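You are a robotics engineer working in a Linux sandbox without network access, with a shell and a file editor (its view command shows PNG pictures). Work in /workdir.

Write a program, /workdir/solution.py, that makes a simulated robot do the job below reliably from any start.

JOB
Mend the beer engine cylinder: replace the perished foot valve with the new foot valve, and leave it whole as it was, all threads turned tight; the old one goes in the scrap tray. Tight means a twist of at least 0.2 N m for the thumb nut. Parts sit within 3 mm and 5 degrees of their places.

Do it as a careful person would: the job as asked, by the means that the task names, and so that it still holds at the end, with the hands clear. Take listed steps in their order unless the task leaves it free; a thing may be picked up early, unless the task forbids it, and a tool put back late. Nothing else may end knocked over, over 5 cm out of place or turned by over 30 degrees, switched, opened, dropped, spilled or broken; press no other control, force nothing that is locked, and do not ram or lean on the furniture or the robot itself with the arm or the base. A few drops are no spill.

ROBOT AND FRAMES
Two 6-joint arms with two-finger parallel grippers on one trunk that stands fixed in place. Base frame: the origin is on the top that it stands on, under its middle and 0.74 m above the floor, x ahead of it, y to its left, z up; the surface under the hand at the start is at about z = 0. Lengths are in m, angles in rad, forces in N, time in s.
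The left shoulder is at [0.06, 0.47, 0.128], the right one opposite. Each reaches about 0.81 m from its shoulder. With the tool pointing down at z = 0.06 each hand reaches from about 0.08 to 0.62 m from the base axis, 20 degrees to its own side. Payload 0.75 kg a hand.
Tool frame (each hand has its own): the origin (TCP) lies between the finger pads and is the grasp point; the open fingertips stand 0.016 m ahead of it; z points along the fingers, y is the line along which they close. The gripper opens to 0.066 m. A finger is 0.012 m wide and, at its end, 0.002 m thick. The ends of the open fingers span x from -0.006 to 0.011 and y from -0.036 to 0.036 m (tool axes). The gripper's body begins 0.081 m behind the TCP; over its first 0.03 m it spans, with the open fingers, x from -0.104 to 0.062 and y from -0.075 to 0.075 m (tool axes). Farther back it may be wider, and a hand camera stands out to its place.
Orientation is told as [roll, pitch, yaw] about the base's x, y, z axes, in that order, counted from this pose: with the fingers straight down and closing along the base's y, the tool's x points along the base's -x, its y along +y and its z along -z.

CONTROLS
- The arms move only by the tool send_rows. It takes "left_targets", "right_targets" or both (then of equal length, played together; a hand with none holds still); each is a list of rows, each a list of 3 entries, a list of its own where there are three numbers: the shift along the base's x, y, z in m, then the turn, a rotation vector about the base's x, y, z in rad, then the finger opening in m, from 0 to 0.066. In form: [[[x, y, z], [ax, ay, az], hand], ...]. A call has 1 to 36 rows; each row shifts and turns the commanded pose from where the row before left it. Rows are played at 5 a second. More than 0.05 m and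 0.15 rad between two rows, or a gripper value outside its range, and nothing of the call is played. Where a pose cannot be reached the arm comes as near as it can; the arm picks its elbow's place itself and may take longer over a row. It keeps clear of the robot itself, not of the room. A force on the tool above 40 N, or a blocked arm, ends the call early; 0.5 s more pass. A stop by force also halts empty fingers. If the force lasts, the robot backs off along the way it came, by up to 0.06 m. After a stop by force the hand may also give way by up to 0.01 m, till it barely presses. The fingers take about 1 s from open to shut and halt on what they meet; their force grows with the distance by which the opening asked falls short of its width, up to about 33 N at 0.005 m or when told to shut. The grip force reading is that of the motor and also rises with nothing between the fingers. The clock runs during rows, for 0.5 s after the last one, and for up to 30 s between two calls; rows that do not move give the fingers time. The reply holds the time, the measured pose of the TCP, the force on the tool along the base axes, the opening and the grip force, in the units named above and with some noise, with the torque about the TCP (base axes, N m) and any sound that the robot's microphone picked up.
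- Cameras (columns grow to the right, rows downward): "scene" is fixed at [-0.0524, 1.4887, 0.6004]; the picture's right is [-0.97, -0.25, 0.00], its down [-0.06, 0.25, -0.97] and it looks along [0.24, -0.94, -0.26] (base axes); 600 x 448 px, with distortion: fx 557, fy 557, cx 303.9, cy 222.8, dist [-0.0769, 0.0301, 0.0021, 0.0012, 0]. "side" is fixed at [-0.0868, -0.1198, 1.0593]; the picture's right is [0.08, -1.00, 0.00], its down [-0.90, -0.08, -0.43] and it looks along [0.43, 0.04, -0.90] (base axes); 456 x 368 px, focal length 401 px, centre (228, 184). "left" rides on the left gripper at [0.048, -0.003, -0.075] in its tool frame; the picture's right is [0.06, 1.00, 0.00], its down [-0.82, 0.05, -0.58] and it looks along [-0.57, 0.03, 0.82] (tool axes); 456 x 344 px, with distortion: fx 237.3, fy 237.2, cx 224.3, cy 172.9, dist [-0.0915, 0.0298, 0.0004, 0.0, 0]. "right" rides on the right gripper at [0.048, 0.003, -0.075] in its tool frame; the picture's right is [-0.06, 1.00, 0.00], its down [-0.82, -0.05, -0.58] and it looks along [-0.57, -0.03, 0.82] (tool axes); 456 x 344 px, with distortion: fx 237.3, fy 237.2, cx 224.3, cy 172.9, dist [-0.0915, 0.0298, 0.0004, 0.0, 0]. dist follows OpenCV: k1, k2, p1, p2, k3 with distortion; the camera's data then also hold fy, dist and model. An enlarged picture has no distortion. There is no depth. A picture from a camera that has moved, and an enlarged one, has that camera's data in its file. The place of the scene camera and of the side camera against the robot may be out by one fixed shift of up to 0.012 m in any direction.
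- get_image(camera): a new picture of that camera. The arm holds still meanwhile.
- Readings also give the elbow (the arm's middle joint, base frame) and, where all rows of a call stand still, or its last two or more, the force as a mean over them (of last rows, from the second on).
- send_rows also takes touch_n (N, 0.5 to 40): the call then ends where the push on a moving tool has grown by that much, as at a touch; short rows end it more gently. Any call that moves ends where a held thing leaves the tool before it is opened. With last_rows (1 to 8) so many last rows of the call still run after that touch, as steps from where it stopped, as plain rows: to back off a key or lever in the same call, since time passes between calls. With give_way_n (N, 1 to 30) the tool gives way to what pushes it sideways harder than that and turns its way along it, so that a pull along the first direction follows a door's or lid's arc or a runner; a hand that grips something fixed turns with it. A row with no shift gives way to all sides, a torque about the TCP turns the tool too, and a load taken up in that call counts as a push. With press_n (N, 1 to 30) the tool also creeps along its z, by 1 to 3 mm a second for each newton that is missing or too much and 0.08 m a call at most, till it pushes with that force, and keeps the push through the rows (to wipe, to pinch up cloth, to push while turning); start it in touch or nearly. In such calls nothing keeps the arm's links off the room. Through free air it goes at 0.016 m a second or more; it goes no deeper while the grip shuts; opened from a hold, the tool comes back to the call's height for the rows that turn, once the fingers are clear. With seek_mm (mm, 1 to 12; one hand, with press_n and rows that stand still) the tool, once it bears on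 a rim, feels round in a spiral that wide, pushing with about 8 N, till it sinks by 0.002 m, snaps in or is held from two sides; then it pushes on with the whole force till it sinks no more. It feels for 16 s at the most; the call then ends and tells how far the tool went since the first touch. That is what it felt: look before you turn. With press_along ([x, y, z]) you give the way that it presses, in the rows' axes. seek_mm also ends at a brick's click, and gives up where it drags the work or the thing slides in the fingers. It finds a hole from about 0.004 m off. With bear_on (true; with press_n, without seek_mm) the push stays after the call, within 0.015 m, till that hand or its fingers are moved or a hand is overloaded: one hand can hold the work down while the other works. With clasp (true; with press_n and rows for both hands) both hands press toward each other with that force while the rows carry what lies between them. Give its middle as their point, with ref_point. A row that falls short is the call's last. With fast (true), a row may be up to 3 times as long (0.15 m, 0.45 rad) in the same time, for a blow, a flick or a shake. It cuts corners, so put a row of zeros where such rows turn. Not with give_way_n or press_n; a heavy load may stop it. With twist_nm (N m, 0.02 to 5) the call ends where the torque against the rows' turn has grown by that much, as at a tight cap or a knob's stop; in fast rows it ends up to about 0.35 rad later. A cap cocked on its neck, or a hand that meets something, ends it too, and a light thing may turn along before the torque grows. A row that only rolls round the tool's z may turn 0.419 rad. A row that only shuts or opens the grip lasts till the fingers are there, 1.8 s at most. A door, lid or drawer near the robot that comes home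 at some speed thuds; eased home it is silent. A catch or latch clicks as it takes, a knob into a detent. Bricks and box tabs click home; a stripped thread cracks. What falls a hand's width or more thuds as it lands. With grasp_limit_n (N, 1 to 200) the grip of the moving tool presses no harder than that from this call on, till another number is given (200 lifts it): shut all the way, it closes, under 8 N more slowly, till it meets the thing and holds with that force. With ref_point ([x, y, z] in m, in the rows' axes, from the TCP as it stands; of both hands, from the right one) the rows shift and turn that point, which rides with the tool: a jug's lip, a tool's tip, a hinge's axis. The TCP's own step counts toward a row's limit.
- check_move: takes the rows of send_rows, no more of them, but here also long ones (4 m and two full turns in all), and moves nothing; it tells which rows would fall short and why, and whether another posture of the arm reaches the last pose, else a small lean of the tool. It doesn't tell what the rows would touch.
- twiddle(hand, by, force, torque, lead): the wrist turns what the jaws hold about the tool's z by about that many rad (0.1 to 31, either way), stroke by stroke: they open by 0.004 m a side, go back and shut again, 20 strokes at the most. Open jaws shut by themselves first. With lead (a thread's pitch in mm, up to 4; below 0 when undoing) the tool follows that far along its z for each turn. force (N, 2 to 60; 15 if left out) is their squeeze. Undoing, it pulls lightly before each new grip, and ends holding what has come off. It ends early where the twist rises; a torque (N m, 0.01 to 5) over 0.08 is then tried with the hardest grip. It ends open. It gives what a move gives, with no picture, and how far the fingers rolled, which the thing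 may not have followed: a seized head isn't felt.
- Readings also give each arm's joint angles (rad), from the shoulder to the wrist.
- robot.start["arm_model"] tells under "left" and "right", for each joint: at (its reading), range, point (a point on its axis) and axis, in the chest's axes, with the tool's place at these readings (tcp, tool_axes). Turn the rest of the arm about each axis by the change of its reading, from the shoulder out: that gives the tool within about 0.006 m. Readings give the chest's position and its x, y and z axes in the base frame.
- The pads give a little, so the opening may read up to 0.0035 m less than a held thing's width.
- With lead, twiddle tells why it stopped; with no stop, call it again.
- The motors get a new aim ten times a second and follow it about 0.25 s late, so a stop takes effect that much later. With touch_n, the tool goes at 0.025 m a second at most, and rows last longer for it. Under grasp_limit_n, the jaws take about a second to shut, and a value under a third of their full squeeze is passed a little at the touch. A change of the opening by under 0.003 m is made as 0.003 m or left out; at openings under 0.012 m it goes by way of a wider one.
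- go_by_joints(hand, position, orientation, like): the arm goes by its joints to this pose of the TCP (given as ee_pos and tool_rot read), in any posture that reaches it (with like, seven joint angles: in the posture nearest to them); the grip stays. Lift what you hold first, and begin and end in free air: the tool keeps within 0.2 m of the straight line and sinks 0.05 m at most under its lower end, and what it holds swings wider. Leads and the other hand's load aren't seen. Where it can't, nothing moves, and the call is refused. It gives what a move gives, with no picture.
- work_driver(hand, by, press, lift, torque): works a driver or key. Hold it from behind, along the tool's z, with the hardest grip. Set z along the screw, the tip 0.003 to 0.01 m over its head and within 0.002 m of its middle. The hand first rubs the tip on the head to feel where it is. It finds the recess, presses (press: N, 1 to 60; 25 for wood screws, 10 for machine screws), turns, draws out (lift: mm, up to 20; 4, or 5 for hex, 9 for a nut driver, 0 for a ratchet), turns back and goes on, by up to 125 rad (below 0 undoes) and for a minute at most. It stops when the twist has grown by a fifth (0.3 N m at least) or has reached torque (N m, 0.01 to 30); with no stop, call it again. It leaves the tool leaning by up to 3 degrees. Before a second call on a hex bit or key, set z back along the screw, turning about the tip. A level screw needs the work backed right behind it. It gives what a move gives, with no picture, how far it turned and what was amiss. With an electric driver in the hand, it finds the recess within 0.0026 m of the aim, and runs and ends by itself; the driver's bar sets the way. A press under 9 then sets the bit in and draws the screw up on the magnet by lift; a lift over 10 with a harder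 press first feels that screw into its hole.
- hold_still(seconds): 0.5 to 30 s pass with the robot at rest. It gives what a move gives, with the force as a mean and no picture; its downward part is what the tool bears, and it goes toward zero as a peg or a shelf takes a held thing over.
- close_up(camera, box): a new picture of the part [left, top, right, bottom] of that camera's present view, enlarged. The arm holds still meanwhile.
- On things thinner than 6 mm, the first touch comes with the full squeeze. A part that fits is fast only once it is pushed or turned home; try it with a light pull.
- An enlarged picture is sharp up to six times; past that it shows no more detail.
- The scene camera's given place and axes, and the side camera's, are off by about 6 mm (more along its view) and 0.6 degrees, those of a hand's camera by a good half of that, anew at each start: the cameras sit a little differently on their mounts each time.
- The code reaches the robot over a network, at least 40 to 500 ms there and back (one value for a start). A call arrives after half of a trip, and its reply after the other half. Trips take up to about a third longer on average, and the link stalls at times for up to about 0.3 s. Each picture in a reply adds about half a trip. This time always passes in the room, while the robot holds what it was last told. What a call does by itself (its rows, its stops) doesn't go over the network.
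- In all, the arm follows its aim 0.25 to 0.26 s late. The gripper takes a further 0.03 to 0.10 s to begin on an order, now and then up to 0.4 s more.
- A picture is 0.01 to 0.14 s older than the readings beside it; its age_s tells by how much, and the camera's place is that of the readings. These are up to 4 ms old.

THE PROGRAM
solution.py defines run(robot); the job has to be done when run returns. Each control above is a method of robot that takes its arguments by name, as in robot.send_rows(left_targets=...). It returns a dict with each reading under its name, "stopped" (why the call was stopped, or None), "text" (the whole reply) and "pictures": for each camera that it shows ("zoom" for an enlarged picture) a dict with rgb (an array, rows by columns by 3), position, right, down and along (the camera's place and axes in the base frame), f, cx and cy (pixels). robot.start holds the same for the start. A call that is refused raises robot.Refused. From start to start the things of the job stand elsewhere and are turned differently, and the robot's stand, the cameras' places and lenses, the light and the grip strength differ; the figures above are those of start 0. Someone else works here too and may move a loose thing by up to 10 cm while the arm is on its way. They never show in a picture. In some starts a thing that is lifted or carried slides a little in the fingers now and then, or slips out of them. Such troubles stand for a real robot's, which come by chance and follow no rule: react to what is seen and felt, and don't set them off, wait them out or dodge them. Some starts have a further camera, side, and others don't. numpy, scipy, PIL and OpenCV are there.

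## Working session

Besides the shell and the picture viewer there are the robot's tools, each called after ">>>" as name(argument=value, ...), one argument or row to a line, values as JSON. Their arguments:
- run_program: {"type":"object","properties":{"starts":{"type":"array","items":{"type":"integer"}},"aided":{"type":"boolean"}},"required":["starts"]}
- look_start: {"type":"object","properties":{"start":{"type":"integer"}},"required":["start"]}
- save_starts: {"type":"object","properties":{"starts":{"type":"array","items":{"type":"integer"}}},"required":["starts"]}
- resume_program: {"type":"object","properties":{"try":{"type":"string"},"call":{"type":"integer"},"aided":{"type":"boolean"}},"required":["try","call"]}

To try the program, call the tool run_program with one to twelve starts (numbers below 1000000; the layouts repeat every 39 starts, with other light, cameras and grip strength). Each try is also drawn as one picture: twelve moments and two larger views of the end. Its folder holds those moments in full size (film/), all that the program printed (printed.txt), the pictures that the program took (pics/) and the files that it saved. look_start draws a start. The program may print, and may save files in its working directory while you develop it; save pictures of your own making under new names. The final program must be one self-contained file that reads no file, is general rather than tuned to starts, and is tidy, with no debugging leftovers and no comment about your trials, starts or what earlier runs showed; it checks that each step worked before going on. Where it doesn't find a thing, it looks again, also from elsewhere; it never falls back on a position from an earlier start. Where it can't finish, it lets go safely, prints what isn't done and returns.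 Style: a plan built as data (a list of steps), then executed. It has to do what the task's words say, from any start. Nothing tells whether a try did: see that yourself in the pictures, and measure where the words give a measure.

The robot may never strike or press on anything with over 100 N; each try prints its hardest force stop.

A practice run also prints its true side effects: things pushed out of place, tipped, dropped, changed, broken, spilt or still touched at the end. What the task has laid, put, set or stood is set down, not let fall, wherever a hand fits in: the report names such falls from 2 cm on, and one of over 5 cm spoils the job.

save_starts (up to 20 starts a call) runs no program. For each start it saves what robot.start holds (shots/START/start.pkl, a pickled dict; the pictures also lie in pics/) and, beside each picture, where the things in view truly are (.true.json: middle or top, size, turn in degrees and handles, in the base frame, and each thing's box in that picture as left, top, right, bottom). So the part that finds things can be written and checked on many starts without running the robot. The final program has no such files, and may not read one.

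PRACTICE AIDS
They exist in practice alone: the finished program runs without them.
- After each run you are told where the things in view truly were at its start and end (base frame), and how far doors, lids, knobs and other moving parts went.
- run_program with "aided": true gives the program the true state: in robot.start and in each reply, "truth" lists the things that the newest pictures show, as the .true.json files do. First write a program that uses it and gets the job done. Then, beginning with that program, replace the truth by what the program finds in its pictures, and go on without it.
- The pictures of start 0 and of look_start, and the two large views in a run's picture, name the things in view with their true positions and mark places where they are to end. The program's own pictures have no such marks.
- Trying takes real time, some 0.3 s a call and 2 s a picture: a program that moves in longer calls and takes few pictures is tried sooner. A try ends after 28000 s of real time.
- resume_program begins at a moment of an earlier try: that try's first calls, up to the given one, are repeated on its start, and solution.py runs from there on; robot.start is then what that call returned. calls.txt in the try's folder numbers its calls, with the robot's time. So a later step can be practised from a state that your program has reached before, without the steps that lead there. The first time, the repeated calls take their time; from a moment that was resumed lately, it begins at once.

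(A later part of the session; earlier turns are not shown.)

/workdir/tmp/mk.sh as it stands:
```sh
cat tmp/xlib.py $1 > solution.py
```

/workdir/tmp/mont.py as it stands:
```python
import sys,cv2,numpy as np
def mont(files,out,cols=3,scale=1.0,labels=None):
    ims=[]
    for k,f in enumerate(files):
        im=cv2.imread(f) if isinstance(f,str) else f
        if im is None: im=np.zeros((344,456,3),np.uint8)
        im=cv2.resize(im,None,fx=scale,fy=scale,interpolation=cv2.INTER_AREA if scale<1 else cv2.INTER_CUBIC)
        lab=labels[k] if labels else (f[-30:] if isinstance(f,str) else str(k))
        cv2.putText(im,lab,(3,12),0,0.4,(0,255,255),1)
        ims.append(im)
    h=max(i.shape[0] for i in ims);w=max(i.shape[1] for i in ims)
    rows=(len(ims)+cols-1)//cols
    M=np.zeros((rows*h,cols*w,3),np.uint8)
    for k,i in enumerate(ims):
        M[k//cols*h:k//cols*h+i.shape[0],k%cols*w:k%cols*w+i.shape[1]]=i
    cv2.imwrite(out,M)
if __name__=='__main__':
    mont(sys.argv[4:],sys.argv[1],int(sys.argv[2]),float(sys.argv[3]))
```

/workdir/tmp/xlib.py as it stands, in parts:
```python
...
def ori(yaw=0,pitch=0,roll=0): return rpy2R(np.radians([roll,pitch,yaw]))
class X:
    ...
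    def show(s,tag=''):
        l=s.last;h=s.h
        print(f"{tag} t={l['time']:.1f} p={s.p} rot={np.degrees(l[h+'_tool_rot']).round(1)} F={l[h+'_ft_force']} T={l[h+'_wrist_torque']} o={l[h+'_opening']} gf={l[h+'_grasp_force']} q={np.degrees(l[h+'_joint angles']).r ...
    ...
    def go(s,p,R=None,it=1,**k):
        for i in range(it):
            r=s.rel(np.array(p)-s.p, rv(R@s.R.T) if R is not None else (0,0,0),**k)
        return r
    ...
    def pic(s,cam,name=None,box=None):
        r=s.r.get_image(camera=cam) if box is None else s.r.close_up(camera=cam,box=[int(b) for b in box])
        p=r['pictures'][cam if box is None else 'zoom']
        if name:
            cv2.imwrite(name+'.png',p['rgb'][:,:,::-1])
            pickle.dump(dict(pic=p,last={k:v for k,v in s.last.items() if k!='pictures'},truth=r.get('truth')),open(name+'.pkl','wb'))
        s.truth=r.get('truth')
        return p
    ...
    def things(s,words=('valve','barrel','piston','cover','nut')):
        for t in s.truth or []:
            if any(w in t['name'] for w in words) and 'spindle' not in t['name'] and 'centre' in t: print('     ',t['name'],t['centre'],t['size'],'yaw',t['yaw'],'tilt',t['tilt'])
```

>>> run_program(
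  starts=[0],
)

```text
start 0: the program ran to its end; ended at 43 s after 52 calls; force stops 0; side effects: none; picture: runs/004_start0/film.png
truly, at the start (base frame, m): foot valve middle [0.47, 0.219, 0.017], turned 52.0 degrees; steel barrel middle [0.3, 0.162, 0.097], turned -94.0 degrees; piston middle [0.3, 0.161, 0.136], turned -94.0 degrees; top cover middle [0.3, 0.162, 0.165], turned -94.0 degrees; thumb nut middle [0.304, 0.211, 0.172], turned -94.0 degrees; thumb nut middle [0.296, 0.112, 0.172], turned -94.0 degrees; scrap tray top [0.414, 0.114, 0.004], turned 49.0 degrees; tasting glass middle [0.285, -0.645, 0.035], turned 86.0 degrees; tasting glass middle [0.373, -0.652, 0.035], turned 86.0 degrees; tasting glass middle [0.197, -0.638, 0.035], turned 86.0 degrees; valve spindle middle [0.344, -0.243, 0.043], turned 86.0 degrees; coil spring middle [0.286, -0.239, 0.037], turned 86.0 degrees; leaflet middle [0.577, -0.382, 0.133], turned -94.0 degrees; red miniature middle [0.365, -0.736, 0.053], turned -94.0 degrees; scrap tray middle [0.414, 0.114, 0.013], turned 49.0 degrees; sealing ring middle [0.29, -0.181, 0.033], turned 86.0 degrees
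truly, at the end (base frame, m): foot valve middle [0.47, 0.219, 0.017], turned 52.0 degrees; valve cage middle [0.3, 0.162, 0.047], turned -94.0 degrees; steel barrel middle [0.3, 0.162, 0.097], turned -94.0 degrees; piston middle [0.3, 0.161, 0.136], turned -94.0 degrees; top cover middle [0.3, 0.162, 0.165], turned -94.0 degrees; thumb nut middle [0.304, 0.211, 0.172], turned -94.0 degrees; thumb nut middle [0.296, 0.112, 0.172], turned -94.0 degrees; scrap tray top [0.414, 0.114, 0.004], turned 49.0 degrees; tasting glass middle [0.285, -0.645, 0.035], turned 86.0 degrees; tasting glass middle [0.373, -0.652, 0.035], turned 86.0 degrees; tasting glass middle [0.197, -0.638, 0.035], turned 86.0 degrees; valve spindle middle [0.344, -0.243, 0.043], turned 86.0 degrees; coil spring middle [0.286, -0.239, 0.037], turned 86.0 degrees; leaflet middle [0.577, -0.382, 0.133], turned -94.0 degrees; red miniature middle [0.365, -0.736, 0.053], turned -94.0 degrees; sealing ring middle [0.29, -0.181, 0.033], turned 86.0 degrees
t=None
y-2 t=18.6 p=[0.2939 0.401  0.3327] rot=[0.1 1.1 0. ] F=[0.6, 0.7, 0.0] T=[-0.01, -0.02, -0.06] o=0.0659 gf=0.1 q=[ 16. -18.  88.   0. 111.  16.] st=None
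z+2 t=19.4 p=[0.2932 0.401  0.3336] rot=[0.1 1.2 0. ] F=[-1.2, 0.0, -1.6] T=[-0.05, -0.04, -0.04] o=0.0659 gf=0.0 q=[ 16. -18.  88.   0. 111.  16.] st=None
z+2 t=20.1 p=[0.2927 0.4012 0.3363] rot=[0.1 1.  0. ] F=[-2.1, 0.6, -2.2] T=[-0.03, -0.06, -0.02] o=0.0659 gf=0.0 q=[ 16. -18.  87.   0. 111.  16.] st=None
z+2 t=20.9 p=[0.2926 0.4008 0.3384] rot=[0.1 1.  0. ] F=[-2.7, 0.4, -2.4] T=[-0.02, -0.05, -0.08] o=0.0659 gf=0.1 q=[ 16. -18.  87.   0. 112.  16.] st=None
z+2 t=21.7 p=[0.2924 0.4009 0.3402] rot=[0.1 1.  0. ] F=[-2.2, 1.4, -2.6] T=[-0.04, -0.02, -0.02] o=0.0659 gf=0.0 q=[ 16. -18.  87.   0. 112.  16.] st=None
z+2 t=22.5 p=[0.2929 0.4006 0.3425] rot=[0.1 1.  0. ] F=[-1.5, 1.1, -1.9] T=[-0.02, -0.02, 0.0] o=0.0659 gf=0.0 q=[ 16. -17.  86.   0. 112.  16.] st=None
z-2 t=23.3 p=[0.2937 0.4004 0.3424] rot=[0.  0.8 0. ] F=[0.3, 0.7, 0.9] T=[0.04, 0.03, 0.02] o=0.0659 gf=0.1 q=[ 16. -17.  86.   0. 112.  16.] st=None
z-2 t=24.1 p=[0.2943 0.4004 0.3416] rot=[0.1 0.6 0. ] F=[0.0, 1.0, 2.2] T=[-0.02, 0.02, -0.05] o=0.0659 gf=0.1 q=[ 17. -17.  86.   0. 112.  17.] st=None
z-2 t=24.9 p=[0.2941 0.3999 0.3393] rot=[0.2 0.9 0. ] F=[0.7, 0.0, 0.9] T=[-0.02, 0.09, -0.04] o=0.0659 gf=0.1 q=[ 17. -17.  87.   0. 112.  17.] st=None
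z-2 t=25.6 p=[0.2948 0.3999 0.3364] rot=[0.2 0.9 0. ] F=[1.7, 0.2, 1.2] T=[0.01, 0.04, -0.02] o=0.0659 gf=0.0 q=[ 17. -17.  87.   0. 111.  17.] st=None
z-2 t=26.4 p=[0.2952 0.3996 0.3344] rot=[0.3 1.1 0. ] F=[2.1, -0.3, 1.8] T=[-0.04, 0.06, -0.04] o=0.0659 gf=0.0 q=[ 17. -17.  87.   0. 111.  17.] st=None
yaw14 t=28.6 p=[0.2986 0.4498 0.2494] rot=[ 0.1 -0.2 14.1] F=[-0.5, 0.0, 0.2] T=[-0.04, -0.04, -0.02] o=0.0659 gf=0.1 q=[  5. -23. 109.  -0.  94.  19.] st=None
yaw104 t=33.0 p=[0.3004 0.4505 0.2496] rot=[  0.2  -0.4 104.4] F=[-1.5, 0.1, -1.3] T=[0.02, 0.05, -0.07] o=0.0659 gf=0.1 q=[  5. -22. 108.  -0.  94. 109.] st=None
 t=34.8 p=[0.3007 0.4501 0.2496] rot=[  0.1  -0.3 104.3] F=[-1.3, 0.9, -1.2] T=[0.0, -0.05, -0.05] o=0.03 gf=0.1 q=[  5. -22. 108.  -0.  94. 109.] st=None
 t=36.6 p=[0.3007 0.45   0.2496] rot=[  0.1  -0.2 104.3] F=[-1.7, 0.4, -1.8] T=[0.06, -0.04, -0.03] o=0.0 gf=25.3 q=[  5. -22. 108.  -0.  94. 109.] st=None
yaw-76 t=42.4 p=[0.3007 0.451  0.2502] rot=[ -0.8  -0.6 169.9] F=[-1.1, -0.4, -1.5] T=[0.04, 0.03, -0.07] o=0.0655 gf=0.1 q=[  5. -22. 108.  -1.  94. 175.] st=None
```

```bash
cd /workdir/runs/004_start0; head -42 printed.txt | cut -c1-170;  python3 ../../tmp/mont.py ../../tmp/m.png 3 1.1 g14.png g104.png g-76.png h104.png i104.png l14.png l104.png l30.png l0.png
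```

```text
start t=0.0 p=[0.2937 0.299  0.3327] rot=[ 0.7  0.8 -0.1] F=[0.2, -0.1, -1.1] T=[0.0, -0.01, 0.01] o=0.0659 gf=0.0 q=[ 36.  -9.  80.   0. 110.  36.] st=None
time: 0.8
left_ee_pos: [0.2935, 0.2987, 0.3327]
left_tool_rot: [0.01, 0.016, -0.002]
left_ft_force: [-0.4, 0.4, 0.4]
left_mean force: [-0.33, 0.13, 0.04]
left_wrist_torque: [0.03, -0.02, 0.04]
left_opening: 0.0659
left_grasp_force: 0.1
left_joint angles: [0.632, -0.162, 0.0, 1.398, 0.002, 1.925, 0.63]
left_elbow: [0.0678, 0.4639, 0.4341]
right_ee_pos: [0.3002, -0.4688, 0.3236]
right_tool_rot: [0.0, 0.018, 0.002]
right_ft_force: [0.0, 0.7, -0.9]
right_mean force: [0.29, 0.47, 0.07]
right_wrist_torque: [-0.05, 0.03, -0.03]
right_opening: 0.0659
right_grasp_force: 0.1
right_joint angles: [0.005, -0.333, 0.0, 1.59, 0.0, 1.901, 0.003]
right_elbow: [0.018, -0.4699, 0.4309]
left joints allow a turn about the tool's z of: [3.665, -2.269]
chest position: [0.0001, 0.0001, 0.1279]
chest axes: [[1.0, 0.0, 0.0], [0.0, 1.0, 0.0], [0.0, 0.0, 1.0]]
dict_keys(['stopped', 'text', 'time', 'left_ee_pos', 'left_tool_rot', 'left_ft_force', 'left_mean force', 'left_wrist_torque', 'left_opening', 'left_grasp_force', 'left_j
zero t=0.8 p=[0.2935 0.2987 0.3327] rot=[ 0.6  0.9 -0.1] F=[-0.4, 0.4, 0.4] T=[0.03, -0.02, 0.04] o=0.0659 gf=0.1 q=[ 36.  -9.  80.   0. 110.  36.] st=None
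y+.1 t=2.2 p=[0.2951 0.3968 0.3336] rot=[0.1 0.9 0.1] F=[2.4, -1.0, 1.9] T=[-0.03, -0.04, 0.05] o=0.0659 gf=0.1 q=[ 17. -17.  88.   0. 111.  17.] st=None
zero t=2.9 p=[0.295  0.3969 0.3334] rot=[0.1 0.9 0. ] F=[2.0, -2.0, 1.7] T=[-0.02, -0.05, 0.03] o=0.0659 gf=0.0 q=[ 17. -17.  88.   0. 111.  17.] st=None
x+2 t=3.7 p=[0.2953 0.3978 0.3334] rot=[ 0.1  0.9 -0.1] F=[0.1, -0.5, 0.4] T=[-0.04, -0.01, 0.05] o=0.0659 gf=0.0 q=[ 17. -17.  88.   0. 111.  17.] st=None
x+2 t=4.5 p=[0.2953 0.3982 0.3334] rot=[ 0.1  0.9 -0.1] F=[-1.1, -0.5, -1.5] T=[0.02, 0.0, 0.05] o=0.0659 gf=0.0 q=[ 17. -17.  88.   0. 111.  17.] st=None
x+2 t=5.3 p=[0.2973 0.3983 0.3321] rot=[ 0.1  1.2 -0.1] F=[-1.7, 0.0, -1.8] T=[0.0, 0.05, 0.06] o=0.0659 gf=0.1 q=[ 17. -17.  88.   0. 111.  17.] st=None
x+2 t=6.1 p=[0.2989 0.3983 0.3321] rot=[ 0.1  1.2 -0.1] F=[-1.5, 0.3, -1.7] T=[0.04, 0.03, 0.02] o=0.0659 gf=0.2 q=[ 17. -17.  87.   0. 111.  16.] st=None
x+2 t=6.9 p=[0.3007 0.3985 0.3321] rot=[ 0.1  1.2 -0.1] F=[-2.8, -0.2, -2.2] T=[0.02, 0.01, 0.06] o=0.0659 gf=0.0 q=[ 16. -16.  87.   0. 111.  16.] st=None
x-2 t=7.6 p=[0.3008 0.3985 0.3321] rot=[ 0.1  1.2 -0.1] F=[-1.9, 0.1, -2.0] T=[-0.06, -0.05, 0.01] o=0.0659 gf=0.1 q=[ 16. -16.  87.   0. 111.  16.] st=None
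x-2 t=8.4 p=[0.3007 0.3985 0.3321] rot=[ 0.1  1.2 -0.1] F=[0.2, -0.3, -0.7] T=[-0.06, -0.05, 0.02] o=0.0659 gf=0.0 q=[ 16. -16.  87.   0. 111.  16.] st=None
x-2 t=9.2 p=[0.3001 0.3985 0.3327] rot=[ 0.1  1.1 -0.1] F=[2.3, -0.3, 1.1] T=[-0.01, -0.04, 0.0] o=0.0659 gf=0.0 q=[ 16. -17.  87.   0. 111.  16.] st=None
x-2 t=10.0 p=[0.2988 0.399  0.3337] rot=[ 0.   0.9 -0.1] F=[2.4, -0.4, 1.7] T=[0.0, -0.02, -0.05] o=0.0659 gf=0.0 q=[ 16. -17.  87.   0. 111.  16.] st=None
x-2 t=10.8 p=[0.2969 0.3994 0.3332] rot=[ 0.1  0.9 -0.1] F=[2.5, -0.9, 1.5] T=[-0.01, 0.01, -0.05] o=0.0659 gf=0.1 q=[ 16. -17.  88.   0. 111.  16.] st=None
y+2 t=11.5 p=[0.2959 0.3999 0.3339] rot=[ 0.   0.9 -0.1] F=[1.7, -0.1, 2.2] T=[-0.02, -0.05, 0.0] o=0.0659 gf=0.1 q=[ 16. -17.  88.   0. 111.  16.] st=None
y+2 t=12.3 p=[0.2955 0.4013 0.3339] rot=[ 0.   0.9 -0.1] F=[2.4, -1.6, 1.4] T=[0.0, -0.04, 0.05] o=0.0659 gf=0.1 q=[ 16. -18.  88.   0. 111.  16.] st=None
y+2 t=13.1 p=[0.296  0.4029 0.3336] rot=[ 0.   0.9 -0.1] F=[2.1, -1.2, 2.1] T=[-0.03, -0.04, 0.04] o=0.0659 gf=0.0 q=[ 16. -18.  88.   0. 111.  16.] st=None
y+2 t=13.9 p=[0.2957 0.4055 0.333 ] rot=[ 0.   1.  -0.1] F=[3.1, -0.7, 2.0] T=[0.01, 0.04, 0.04] o=0.0659 gf=0.0 q=[ 15. -18.  88.   0. 111.  15.] st=None
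y+2 t=14.7 p=[0.2958 0.4071 0.3327] rot=[ 0.   1.  -0.1] F=[2.6, -1.1, 1.6] T=[-0.01, 0.04, 0.05] o=0.0659 gf=0.0 q=[ 15. -18.  88.   0. 111.  15.] st=None
```

View /workdir/tmp/m.png

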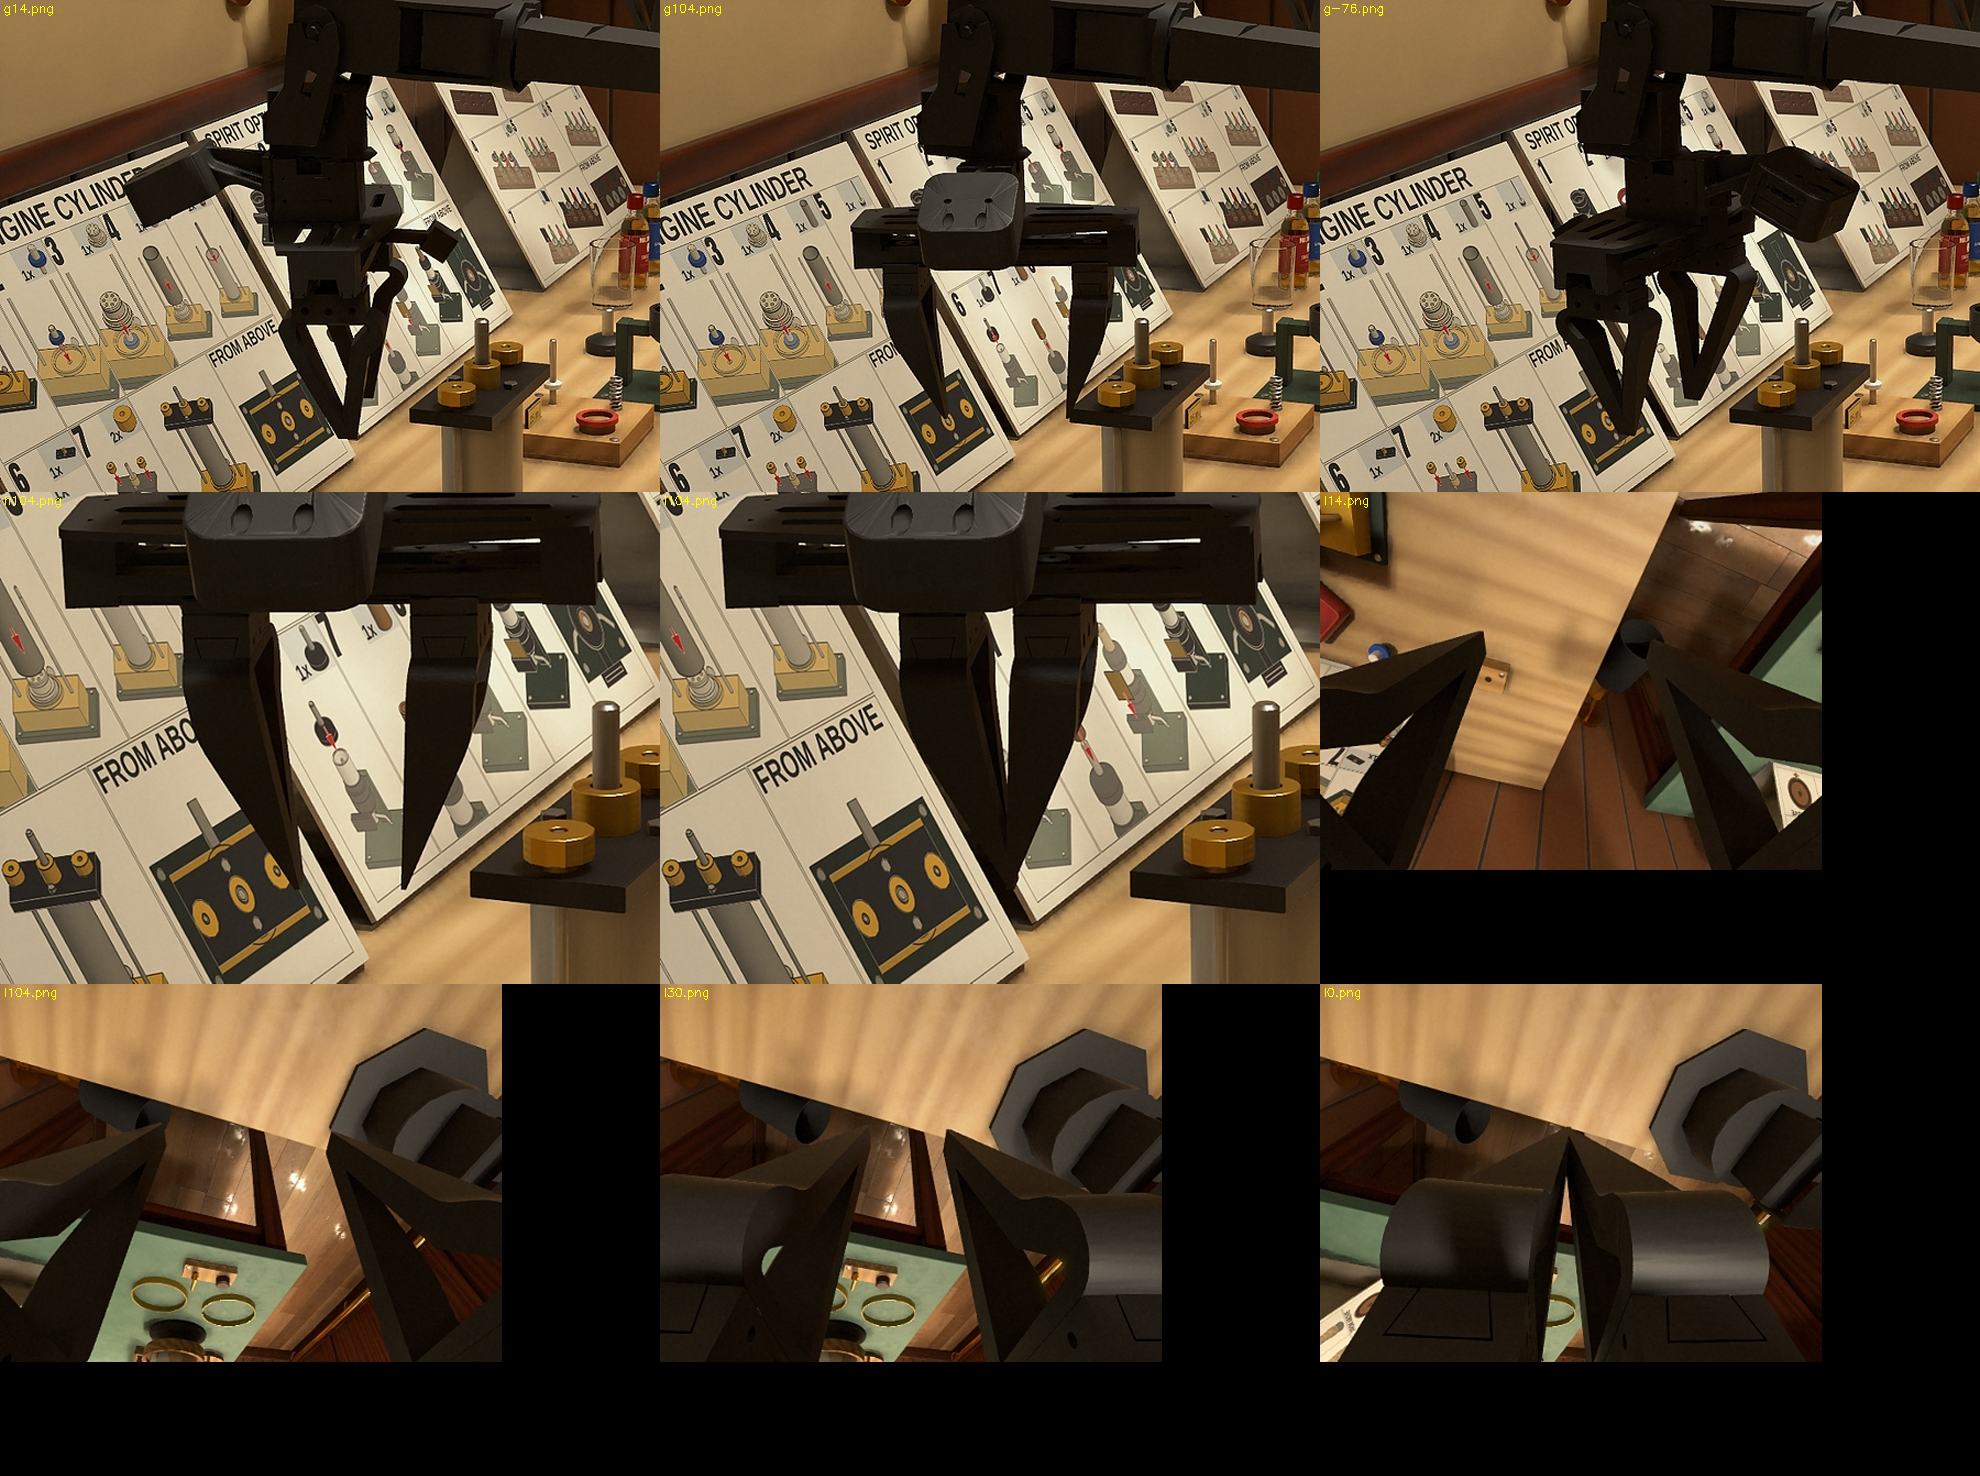

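```bash
cd /workdir; cat >> tmp/xlib.py <<'E'
CAM=np.array([0.048,-0.003,-0.075])
def look_pose(target,R,dist,lean=18):
    d=np.array([-np.sin(np.radians(lean)),0,np.cos(np.radians(lean))])
    return np.array(target)-R@(CAM+d*dist)
E
cat > tmp/e2.py <<'E'
def run(robot):
    x=X(robot); x.show('start')
    tr={t['name']:t for t in robot.start['truth'] if 'centre' in t}
    c=np.array(tr['top cover']['centre']); c[2]=0.05
    k=0
    for yaw,pitch,dist in [(0,0,0.33),(-30,0,0.33),(-60,0,0.33),(-90,0,0.33),(-90,-20,0.3),(-50,-20,0.3),(-20,-20,0.27),(0,-20,0.27),(30,-10,0.3),(60,0,0.33),(100,0,0.33),(45,15,0.33),(0,15,0.33),(-45,15,0.33),(-45,0,0.4)]:
        R=ori(yaw,pitch); p=look_pose(c,R,dist)
        x.go([x.p[0],x.p[1],max(x.p[2],0.28)]); x.go([p[0],p[1],max(p[2],0.28)],R); x.go(p,R,it=2); x.show(f'v{k} {p}')
        x.pic('left',f'v{k:02d}')
        x.pic('left',f'z{k:02d}',[114,10,334,176])
        k+=1
    p=x.pic('left','full',[0,0,456,344]); print({a:b for a,b in p.items() if a!='rgb'},p['rgb'].shape)
    p=x.pic('left','wide',[0,0,456,150]); print({a:b for a,b in p.items() if a!='rgb'},p['rgb'].shape)
    p=x.pic('left','tall',[150,0,300,300]); print({a:b for a,b in p.items() if a!='rgb'},p['rgb'].shape)
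    p=x.pic('left','sq',[150,0,300,150]); print({a:b for a,b in p.items() if a!='rgb'},p['rgb'].shape)
    x.things()
E
sh tmp/mk.sh tmp/e2.py
```

```text
(no output)
```

>>> run_program(
  starts=[0,3,24],
  aided=true,
)

```text
start 0: the program ran to its end; ended at 67 s after 94 calls; force stops 0; side effects: none; picture: runs/005_start0/film.png
truly, at the start (base frame, m): foot valve middle [0.47, 0.219, 0.017], turned 52.0 degrees; steel barrel middle [0.3, 0.162, 0.097], turned -94.0 degrees; piston middle [0.3, 0.161, 0.136], turned -94.0 degrees; top cover middle [0.3, 0.162, 0.165], turned -94.0 degrees; thumb nut middle [0.304, 0.211, 0.172], turned -94.0 degrees; thumb nut middle [0.296, 0.112, 0.172], turned -94.0 degrees; scrap tray top [0.414, 0.114, 0.004], turned 49.0 degrees; tasting glass middle [0.285, -0.645, 0.035], turned 86.0 degrees; tasting glass middle [0.373, -0.652, 0.035], turned 86.0 degrees; tasting glass middle [0.197, -0.638, 0.035], turned 86.0 degrees; valve spindle middle [0.344, -0.243, 0.043], turned 86.0 degrees; coil spring middle [0.286, -0.239, 0.037], turned 86.0 degrees; leaflet middle [0.577, -0.382, 0.133], turned -94.0 degrees; red miniature middle [0.365, -0.736, 0.053], turned -94.0 degrees; scrap tray middle [0.414, 0.114, 0.013], turned 49.0 degrees; sealing ring middle [0.29, -0.181, 0.033], turned 86.0 degrees
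truly, at the end (base frame, m): foot valve middle [0.47, 0.219, 0.017], turned 52.0 degrees; valve cage middle [0.3, 0.162, 0.047], turned -94.0 degrees; steel barrel middle [0.3, 0.162, 0.097], turned -94.0 degrees; piston middle [0.3, 0.161, 0.136], turned -94.0 degrees; top cover middle [0.3, 0.162, 0.165], turned -94.0 degrees; thumb nut middle [0.304, 0.211, 0.172], turned -94.0 degrees; thumb nut middle [0.296, 0.112, 0.172], turned -94.0 degrees; scrap tray top [0.414, 0.114, 0.004], turned 49.0 degrees; tasting glass middle [0.285, -0.645, 0.035], turned 86.0 degrees; tasting glass middle [0.373, -0.652, 0.035], turned 86.0 degrees; tasting glass middle [0.197, -0.638, 0.035], turned 86.0 degrees; valve spindle middle [0.344, -0.243, 0.043], turned 86.0 degrees; coil spring middle [0.286, -0.239, 0.037], turned 86.0 degrees; leaflet middle [0.577, -0.382, 0.133], turned -94.0 degrees; red miniature middle [0.365, -0.736, 0.053], turned -94.0 degrees; scrap tray middle [0.414, 0.114, 0.013], turned 49.0 degrees
] T=[0.05, -0.02, -0.03] o=0.0659 gf=0.0 q=[ 59.  12.  62.  -0. 106. 120.] st=None
v10 [0.3064 0.1083 0.2888] t=48.3 p=[0.3068 0.1084 0.2881] rot=[  0.1  -0.1 100.2] F=[-1.3, 1.7, -1.4] T=[0.02, -0.02, 0.0] o=0.0659 gf=0.0 q=[ 56.  19.  53.   0. 109. 156.] st=None
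v11 [0.3047 0.171  0.2947] t=53.2 p=[0.3047 0.1715 0.2949] rot=[-0.1 15.3 44.7] F=[3.6, -2.3, 2.3] T=[-0.02, 0.01, 0.02] o=0.0659 gf=0.1 q=[ 43.   6.  70.  16. 103.  91.] st=None
v12 [0.3097 0.165  0.2947] t=57.8 p=[0.3118 0.1639 0.2951] rot=[ 0.  14.7 -0.1] F=[1.4, -1.0, 1.5] T=[0.02, 0.03, -0.06] o=0.0659 gf=0.1 q=[ 45.  17.  56.  12. 118.  50.] st=None
v13 [0.309  0.1573 0.2947] t=62.4 p=[0.31   0.1571 0.2947] rot=[  0.2  15.  -45.2] F=[-2.5, 3.2, -1.8] T=[-0.04, -0.02, -0.02] o=0.0659 gf=0.0 q=[ 51.  23.  46.   1. 126.   6.] st=None
v14 [0.2487 0.2176 0.3554] t=66.3 p=[0.2482 0.2167 0.355 ] rot=[  0.2  -0.2 -45. ] F=[1.7, -2.4, 3.1] T=[0.03, 0.05, 0.01] o=0.0659 gf=0.0 q=[ 54.  -3.  69.  -0. 114.   8.] st=None
{'position': array([0.2114, 0.2489, 0.4297]), 'right': array([0.6635, 0.7481, 0.003 ]), 'down': array([ 0.6096, -0.5429,  0.5777]), 'along': array([ 0.4338, -0.3814, -0.8162]), 'f': 220.7, 'cx': 224.3, 'cy': 174.4, 'age_s': 0.092} (347, 456, 3)
{'position': array([0.2114, 0.2489, 0.4297]), 'right': array([0.6635, 0.7481, 0.003 ]), 'down': array([ 0.6096, -0.5429,  0.5776]), 'along': array([ 0.4338, -0.3814, -0.8163]), 'f': 220.7, 'cx': 224.3, 'cy': 178.3, 'age_s': 0.068} (347, 456, 3)
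{'position': array([0.2114, 0.2489, 0.4297]), 'right': array([0.6635, 0.7481, 0.003 ]), 'down': array([ 0.6096, -0.5429,  0.5776]), 'along': array([ 0.4338, -0.3814, -0.8163]), 'f': 262.5, 'cx': 227.1, 'cy': 201.4, 'age_s': 0.075} (347, 456, 3)
{'position': array([0.2114, 0.2489, 0.4297]), 'right': array([0.6635, 0.7481, 0.003 ]), 'down': array([ 0.6096, -0.5429,  0.5776]), 'along': array([ 0.4338, -0.3814, -0.8163]), 'f': 516.9, 'cx': 226.4, 'cy': 396.7, 'age_s': 0.085} (347, 456, 3)
      foot valve [0.47, 0.219, 0.017] [0.028, 0.028, 0.034] yaw 52.0 tilt 0
      valve cage [0.3, 0.162, 0.047] [0.056, 0.056, 0.026] yaw -94.0 tilt 0
      steel barrel [0.3, 0.162, 0.097] [0.056, 0.056, 0.115] yaw -94.0 tilt 0
      piston [0.3, 0.161, 0.136] [0.049, 0.049, 0.152] yaw -94.0 tilt 0
      top cover [0.3, 0.162, 0.165] [0.126, 0.058, 0.032] yaw -94.0 tilt 0
      thumb nut [0.304, 0.211, 0.172] [0.026, 0.026, 0.014] yaw -94.0 tilt 0
      thumb nut [0.296, 0.112, 0.172] [0.026, 0.026, 0.014] yaw -94.0 tilt 0

start 3: the program ran to its end; ended at 68 s after 94 calls; force stops 0; side effects: none; picture: runs/005_start3/film.png
truly, at the start (base frame, m): foot valve middle [0.226, 0.297, 0.017], turned 22.0 degrees; steel barrel middle [0.295, 0.186, 0.097], turned -84.0 degrees; piston middle [0.295, 0.186, 0.136], turned -84.0 degrees; top cover middle [0.295, 0.186, 0.165], turned -84.0 degrees; thumb nut middle [0.29, 0.236, 0.172], turned -84.0 degrees; thumb nut middle [0.3, 0.136, 0.172], turned -84.0 degrees; scrap tray top [0.375, 0.03, 0.004], turned -129.0 degrees; tasting glass middle [0.342, -0.619, 0.035], turned 96.0 degrees; tasting glass middle [0.43, -0.609, 0.035], turned 96.0 degrees; tasting glass middle [0.517, -0.6, 0.035], turned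 96.0 degrees; coil spring middle [0.355, -0.21, 0.037], turned 96.0 degrees; valve spindle middle [0.413, -0.204, 0.043], turned 96.0 degrees; red miniature middle [0.525, -0.684, 0.053], turned -84.0 degrees; leaflet middle [0.591, 0.177, 0.133], turned -87.0 degrees; sealing ring middle [0.349, -0.152, 0.033], turned 96.0 degrees
truly, at the end (base frame, m): foot valve middle [0.226, 0.297, 0.017], turned 22.0 degrees; valve cage middle [0.295, 0.186, 0.047], turned -84.0 degrees; steel barrel middle [0.295, 0.186, 0.097], turned -84.0 degrees; piston middle [0.295, 0.186, 0.136], turned -84.0 degrees; top cover middle [0.295, 0.186, 0.165], turned -84.0 degrees; thumb nut middle [0.29, 0.236, 0.172], turned -84.0 degrees; thumb nut middle [0.3, 0.136, 0.172], turned -84.0 degrees; scrap tray top [0.375, 0.03, 0.004], turned -129.0 degrees; tasting glass middle [0.342, -0.619, 0.035], turned 96.0 degrees; tasting glass middle [0.43, -0.609, 0.035], turned 96.0 degrees; tasting glass middle [0.517, -0.6, 0.035], turned 96.0 degrees; coil spring middle [0.355, -0.21, 0.037], turned 96.0 degrees; valve spindle middle [0.413, -0.204, 0.043], turned 96.0 degrees; red miniature middle [0.525, -0.684, 0.053], turned -84.0 degrees; scrap tray middle [0.375, 0.03, 0.013], turned -129.0 degrees; sealing ring middle [0.349, -0.152, 0.033], turned 96.0 degrees
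 0.9] T=[0.05, -0.01, 0.0] o=0.066 gf=0.0 q=[ 58.   7.  69.   0. 103. 118.] st=None
v10 [0.3014 0.1323 0.2888] t=48.9 p=[0.3017 0.1314 0.2886] rot=[  0.    0.1 100.5] F=[-1.4, 1.9, -1.3] T=[0.04, 0.02, -0.01] o=0.066 gf=0.0 q=[ 54.  13.  61.   0. 106. 155.] st=None
v11 [0.2997 0.195  0.2947] t=54.0 p=[0.2994 0.195  0.294 ] rot=[ 0.  14.9 44.6] F=[3.1, -1.6, 2.6] T=[0.01, 0.0, -0.02] o=0.066 gf=0.0 q=[ 41.   2.  76.  15. 103.  89.] st=None
v12 [0.3047 0.189  0.2947] t=58.5 p=[0.3059 0.1891 0.2939] rot=[ 0.1 15.  -0.2] F=[-0.6, 1.3, -0.8] T=[0.01, 0.03, 0.04] o=0.066 gf=0.0 q=[ 43.  12.  63.  11. 116.  47.] st=None
v13 [0.304  0.1813 0.2947] t=63.1 p=[0.3047 0.1805 0.2942] rot=[  0.1  14.9 -45.3] F=[-1.1, 0.7, -0.4] T=[0.03, 0.08, -0.01] o=0.066 gf=0.0 q=[ 49.  17.  56.   1. 122.   4.] st=None
v14 [0.2437 0.2416 0.3554] t=67.2 p=[0.2424 0.2409 0.3557] rot=[  0.1  -0.2 -45.1] F=[2.5, -2.5, 2.4] T=[0.05, 0.01, 0.01] o=0.066 gf=0.1 q=[ 52.  -8.  74.  -0. 114.   6.] st=None
{'position': array([0.2055, 0.2729, 0.4307]), 'right': array([0.664 , 0.7478, 0.0011]), 'down': array([ 0.6091, -0.5417,  0.5793]), 'along': array([ 0.4338, -0.3839, -0.8151]), 'f': 220.7, 'cx': 224.3, 'cy': 174.4, 'age_s': 0.023} (347, 456, 3)
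{'position': array([0.2055, 0.2729, 0.4307]), 'right': array([0.664 , 0.7478, 0.0011]), 'down': array([ 0.6091, -0.5417,  0.5793]), 'along': array([ 0.4338, -0.3839, -0.8151]), 'f': 220.7, 'cx': 224.3, 'cy': 178.3, 'age_s': 0.023} (347, 456, 3)
{'position': array([0.2055, 0.2729, 0.4307]), 'right': array([0.664 , 0.7478, 0.0011]), 'down': array([ 0.6091, -0.5417,  0.5793]), 'along': array([ 0.4338, -0.3839, -0.8151]), 'f': 262.5, 'cx': 227.1, 'cy': 201.4, 'age_s': 0.033} (347, 456, 3)
{'position': array([0.2055, 0.2729, 0.4307]), 'right': array([0.664 , 0.7478, 0.0011]), 'down': array([ 0.6091, -0.5417,  0.5793]), 'along': array([ 0.4338, -0.3839, -0.8151]), 'f': 516.9, 'cx': 226.4, 'cy': 396.7, 'age_s': 0.043} (347, 456, 3)
      foot valve [0.226, 0.297, 0.017] [0.028, 0.028, 0.034] yaw 22.0 tilt 0
      valve cage [0.295, 0.186, 0.047] [0.056, 0.056, 0.026] yaw -84.0 tilt 0
      steel barrel [0.295, 0.186, 0.097] [0.056, 0.056, 0.115] yaw -84.0 tilt 0
      piston [0.295, 0.186, 0.136] [0.049, 0.049, 0.152] yaw -84.0 tilt 0
      top cover [0.295, 0.186, 0.165] [0.126, 0.058, 0.032] yaw -84.0 tilt 0
      thumb nut [0.29, 0.236, 0.172] [0.026, 0.026, 0.014] yaw -84.0 tilt 0
      thumb nut [0.3, 0.136, 0.172] [0.026, 0.026, 0.014] yaw -84.0 tilt 0

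start 24: the program ran to its end; ended at 78 s after 94 calls; force stops 0; side effects: none; picture: runs/005_start24/film.png
truly, at the start (base frame, m): foot valve middle [0.417, 0.269, 0.017], turned 38.0 degrees; valve cage middle [0.303, 0.187, 0.047], turned -91.0 degrees; steel barrel middle [0.303, 0.187, 0.097], turned -91.0 degrees; piston middle [0.303, 0.187, 0.136], turned -91.0 degrees; top cover middle [0.303, 0.187, 0.165], turned -91.0 degrees; thumb nut middle [0.304, 0.237, 0.172], turned -91.0 degrees; thumb nut middle [0.302, 0.137, 0.172], turned -91.0 degrees; scrap tray top [0.396, 0.037, 0.004], turned 170.0 degrees; tasting glass middle [0.334, -0.619, 0.035], turned 89.0 degrees; tasting glass middle [0.246, -0.617, 0.035], turned 89.0 degrees; tasting glass middle [0.422, -0.621, 0.035], turned 89.0 degrees; coil spring middle [0.312, -0.213, 0.037], turned 89.0 degrees; red miniature middle [0.419, -0.706, 0.053], turned -91.0 degrees; valve spindle middle [0.37, -0.214, 0.043], turned 89.0 degrees; leaflet middle [0.611, -0.34, 0.133], turned -91.0 degrees; blue miniature middle [0.418, -0.772, 0.053], turned -91.0 degrees
truly, at the end (base frame, m): foot valve middle [0.417, 0.269, 0.017], turned 38.0 degrees; valve cage middle [0.303, 0.187, 0.047], turned -91.0 degrees; steel barrel middle [0.303, 0.187, 0.097], turned -91.0 degrees; piston middle [0.303, 0.187, 0.136], turned -91.0 degrees; top cover middle [0.303, 0.187, 0.165], turned -91.0 degrees; thumb nut middle [0.304, 0.237, 0.172], turned -91.0 degrees; thumb nut middle [0.302, 0.137, 0.172], turned -91.0 degrees; scrap tray top [0.396, 0.037, 0.004], turned 170.0 degrees; tasting glass middle [0.334, -0.619, 0.035], turned 89.0 degrees; tasting glass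 middle [0.246, -0.617, 0.035], turned 89.0 degrees; tasting glass middle [0.422, -0.621, 0.035], turned 89.0 degrees; red miniature middle [0.419, -0.706, 0.053], turned -91.0 degrees; coil spring middle [0.312, -0.213, 0.037], turned 89.0 degrees; valve spindle middle [0.37, -0.214, 0.043], turned 89.0 degrees; leaflet middle [0.611, -0.34, 0.133], turned -91.0 degrees; blue miniature middle [0.418, -0.772, 0.053], turned -91.0 degrees
0.03, -0.04, -0.04] o=0.066 gf=0.1 q=[ 57.   8.  68.   0. 104. 117.] st=None
v10 [0.3094 0.1333 0.2888] t=55.8 p=[0.3109 0.132  0.2888] rot=[  0.2   0.2 100.3] F=[-0.8, 0.8, -0.5] T=[0.06, 0.0, -0.01] o=0.066 gf=0.1 q=[ 53.  14.  59.   0. 106. 154.] st=None
v11 [0.3077 0.196  0.2947] t=61.3 p=[0.3063 0.1966 0.2951] rot=[-0.3 14.8 44.5] F=[3.8, -2.5, 2.8] T=[-0.01, 0.01, -0.08] o=0.066 gf=0.0 q=[ 40.   3.  75.  15. 103.  88.] st=None
v12 [0.3127 0.19   0.2947] t=66.5 p=[0.313  0.189  0.2948] rot=[-0.1 15.  -0.5] F=[-1.3, 1.9, -2.1] T=[-0.01, 0.01, -0.02] o=0.066 gf=0.1 q=[ 43.  13.  61.  11. 116.  46.] st=None
v13 [0.312  0.1823 0.2947] t=71.7 p=[0.3125 0.1815 0.2955] rot=[  0.   15.  -45.5] F=[-3.7, 3.7, -2.8] T=[0.0, -0.06, -0.03] o=0.066 gf=0.0 q=[ 48.  18.  54.   1. 123.   3.] st=None
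v14 [0.2517 0.2426 0.3554] t=76.2 p=[0.2505 0.2445 0.356 ] rot=[  0.1   0.1 -44.6] F=[0.2, -1.2, 0.2] T=[0.01, -0.03, 0.02] o=0.066 gf=0.0 q=[ 50.  -7.  73.  -0. 114.   5.] st=None
{'position': array([0.2139, 0.2761, 0.4312]), 'right': array([0.6587, 0.7524, 0.0026]), 'down': array([ 0.6152, -0.5407,  0.5737]), 'along': array([ 0.4331, -0.3763, -0.8191]), 'f': 220.7, 'cx': 224.3, 'cy': 174.4, 'age_s': 0.048} (347, 456, 3)
{'position': array([0.2139, 0.2761, 0.4312]), 'right': array([0.6587, 0.7524, 0.0026]), 'down': array([ 0.6152, -0.5407,  0.5737]), 'along': array([ 0.4331, -0.3763, -0.8191]), 'f': 220.7, 'cx': 224.3, 'cy': 178.3, 'age_s': 0.044} (347, 456, 3)
{'position': array([0.2139, 0.2761, 0.4312]), 'right': array([0.6587, 0.7524, 0.0026]), 'down': array([ 0.6152, -0.5407,  0.5737]), 'along': array([ 0.4331, -0.3763, -0.8191]), 'f': 262.5, 'cx': 227.1, 'cy': 201.4, 'age_s': 0.051} (347, 456, 3)
{'position': array([0.2139, 0.2761, 0.4312]), 'right': array([0.6587, 0.7524, 0.0026]), 'down': array([ 0.6152, -0.5407,  0.5737]), 'along': array([ 0.4331, -0.3763, -0.8191]), 'f': 516.9, 'cx': 226.4, 'cy': 396.7, 'age_s': 0.034} (347, 456, 3)
      foot valve [0.417, 0.269, 0.017] [0.028, 0.028, 0.034] yaw 38.0 tilt 0
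      valve cage [0.303, 0.187, 0.047] [0.056, 0.056, 0.026] yaw -91.0 tilt 0
      steel barrel [0.303, 0.187, 0.097] [0.056, 0.056, 0.115] yaw -91.0 tilt 0
      piston [0.303, 0.187, 0.136] [0.049, 0.049, 0.152] yaw -91.0 tilt 0
      top cover [0.303, 0.187, 0.165] [0.126, 0.058, 0.032] yaw -91.0 tilt 0
      thumb nut [0.304, 0.237, 0.172] [0.026, 0.026, 0.014] yaw -91.0 tilt 0
      thumb nut [0.302, 0.137, 0.172] [0.026, 0.026, 0.014] yaw -91.0 tilt 0
```

```bash
cd /workdir/runs/005_start0; python3 ../../tmp/mont.py ../../tmp/m.png 4 1 z0[0-9].png z1[0-1].png
```

```text
(no output)
```

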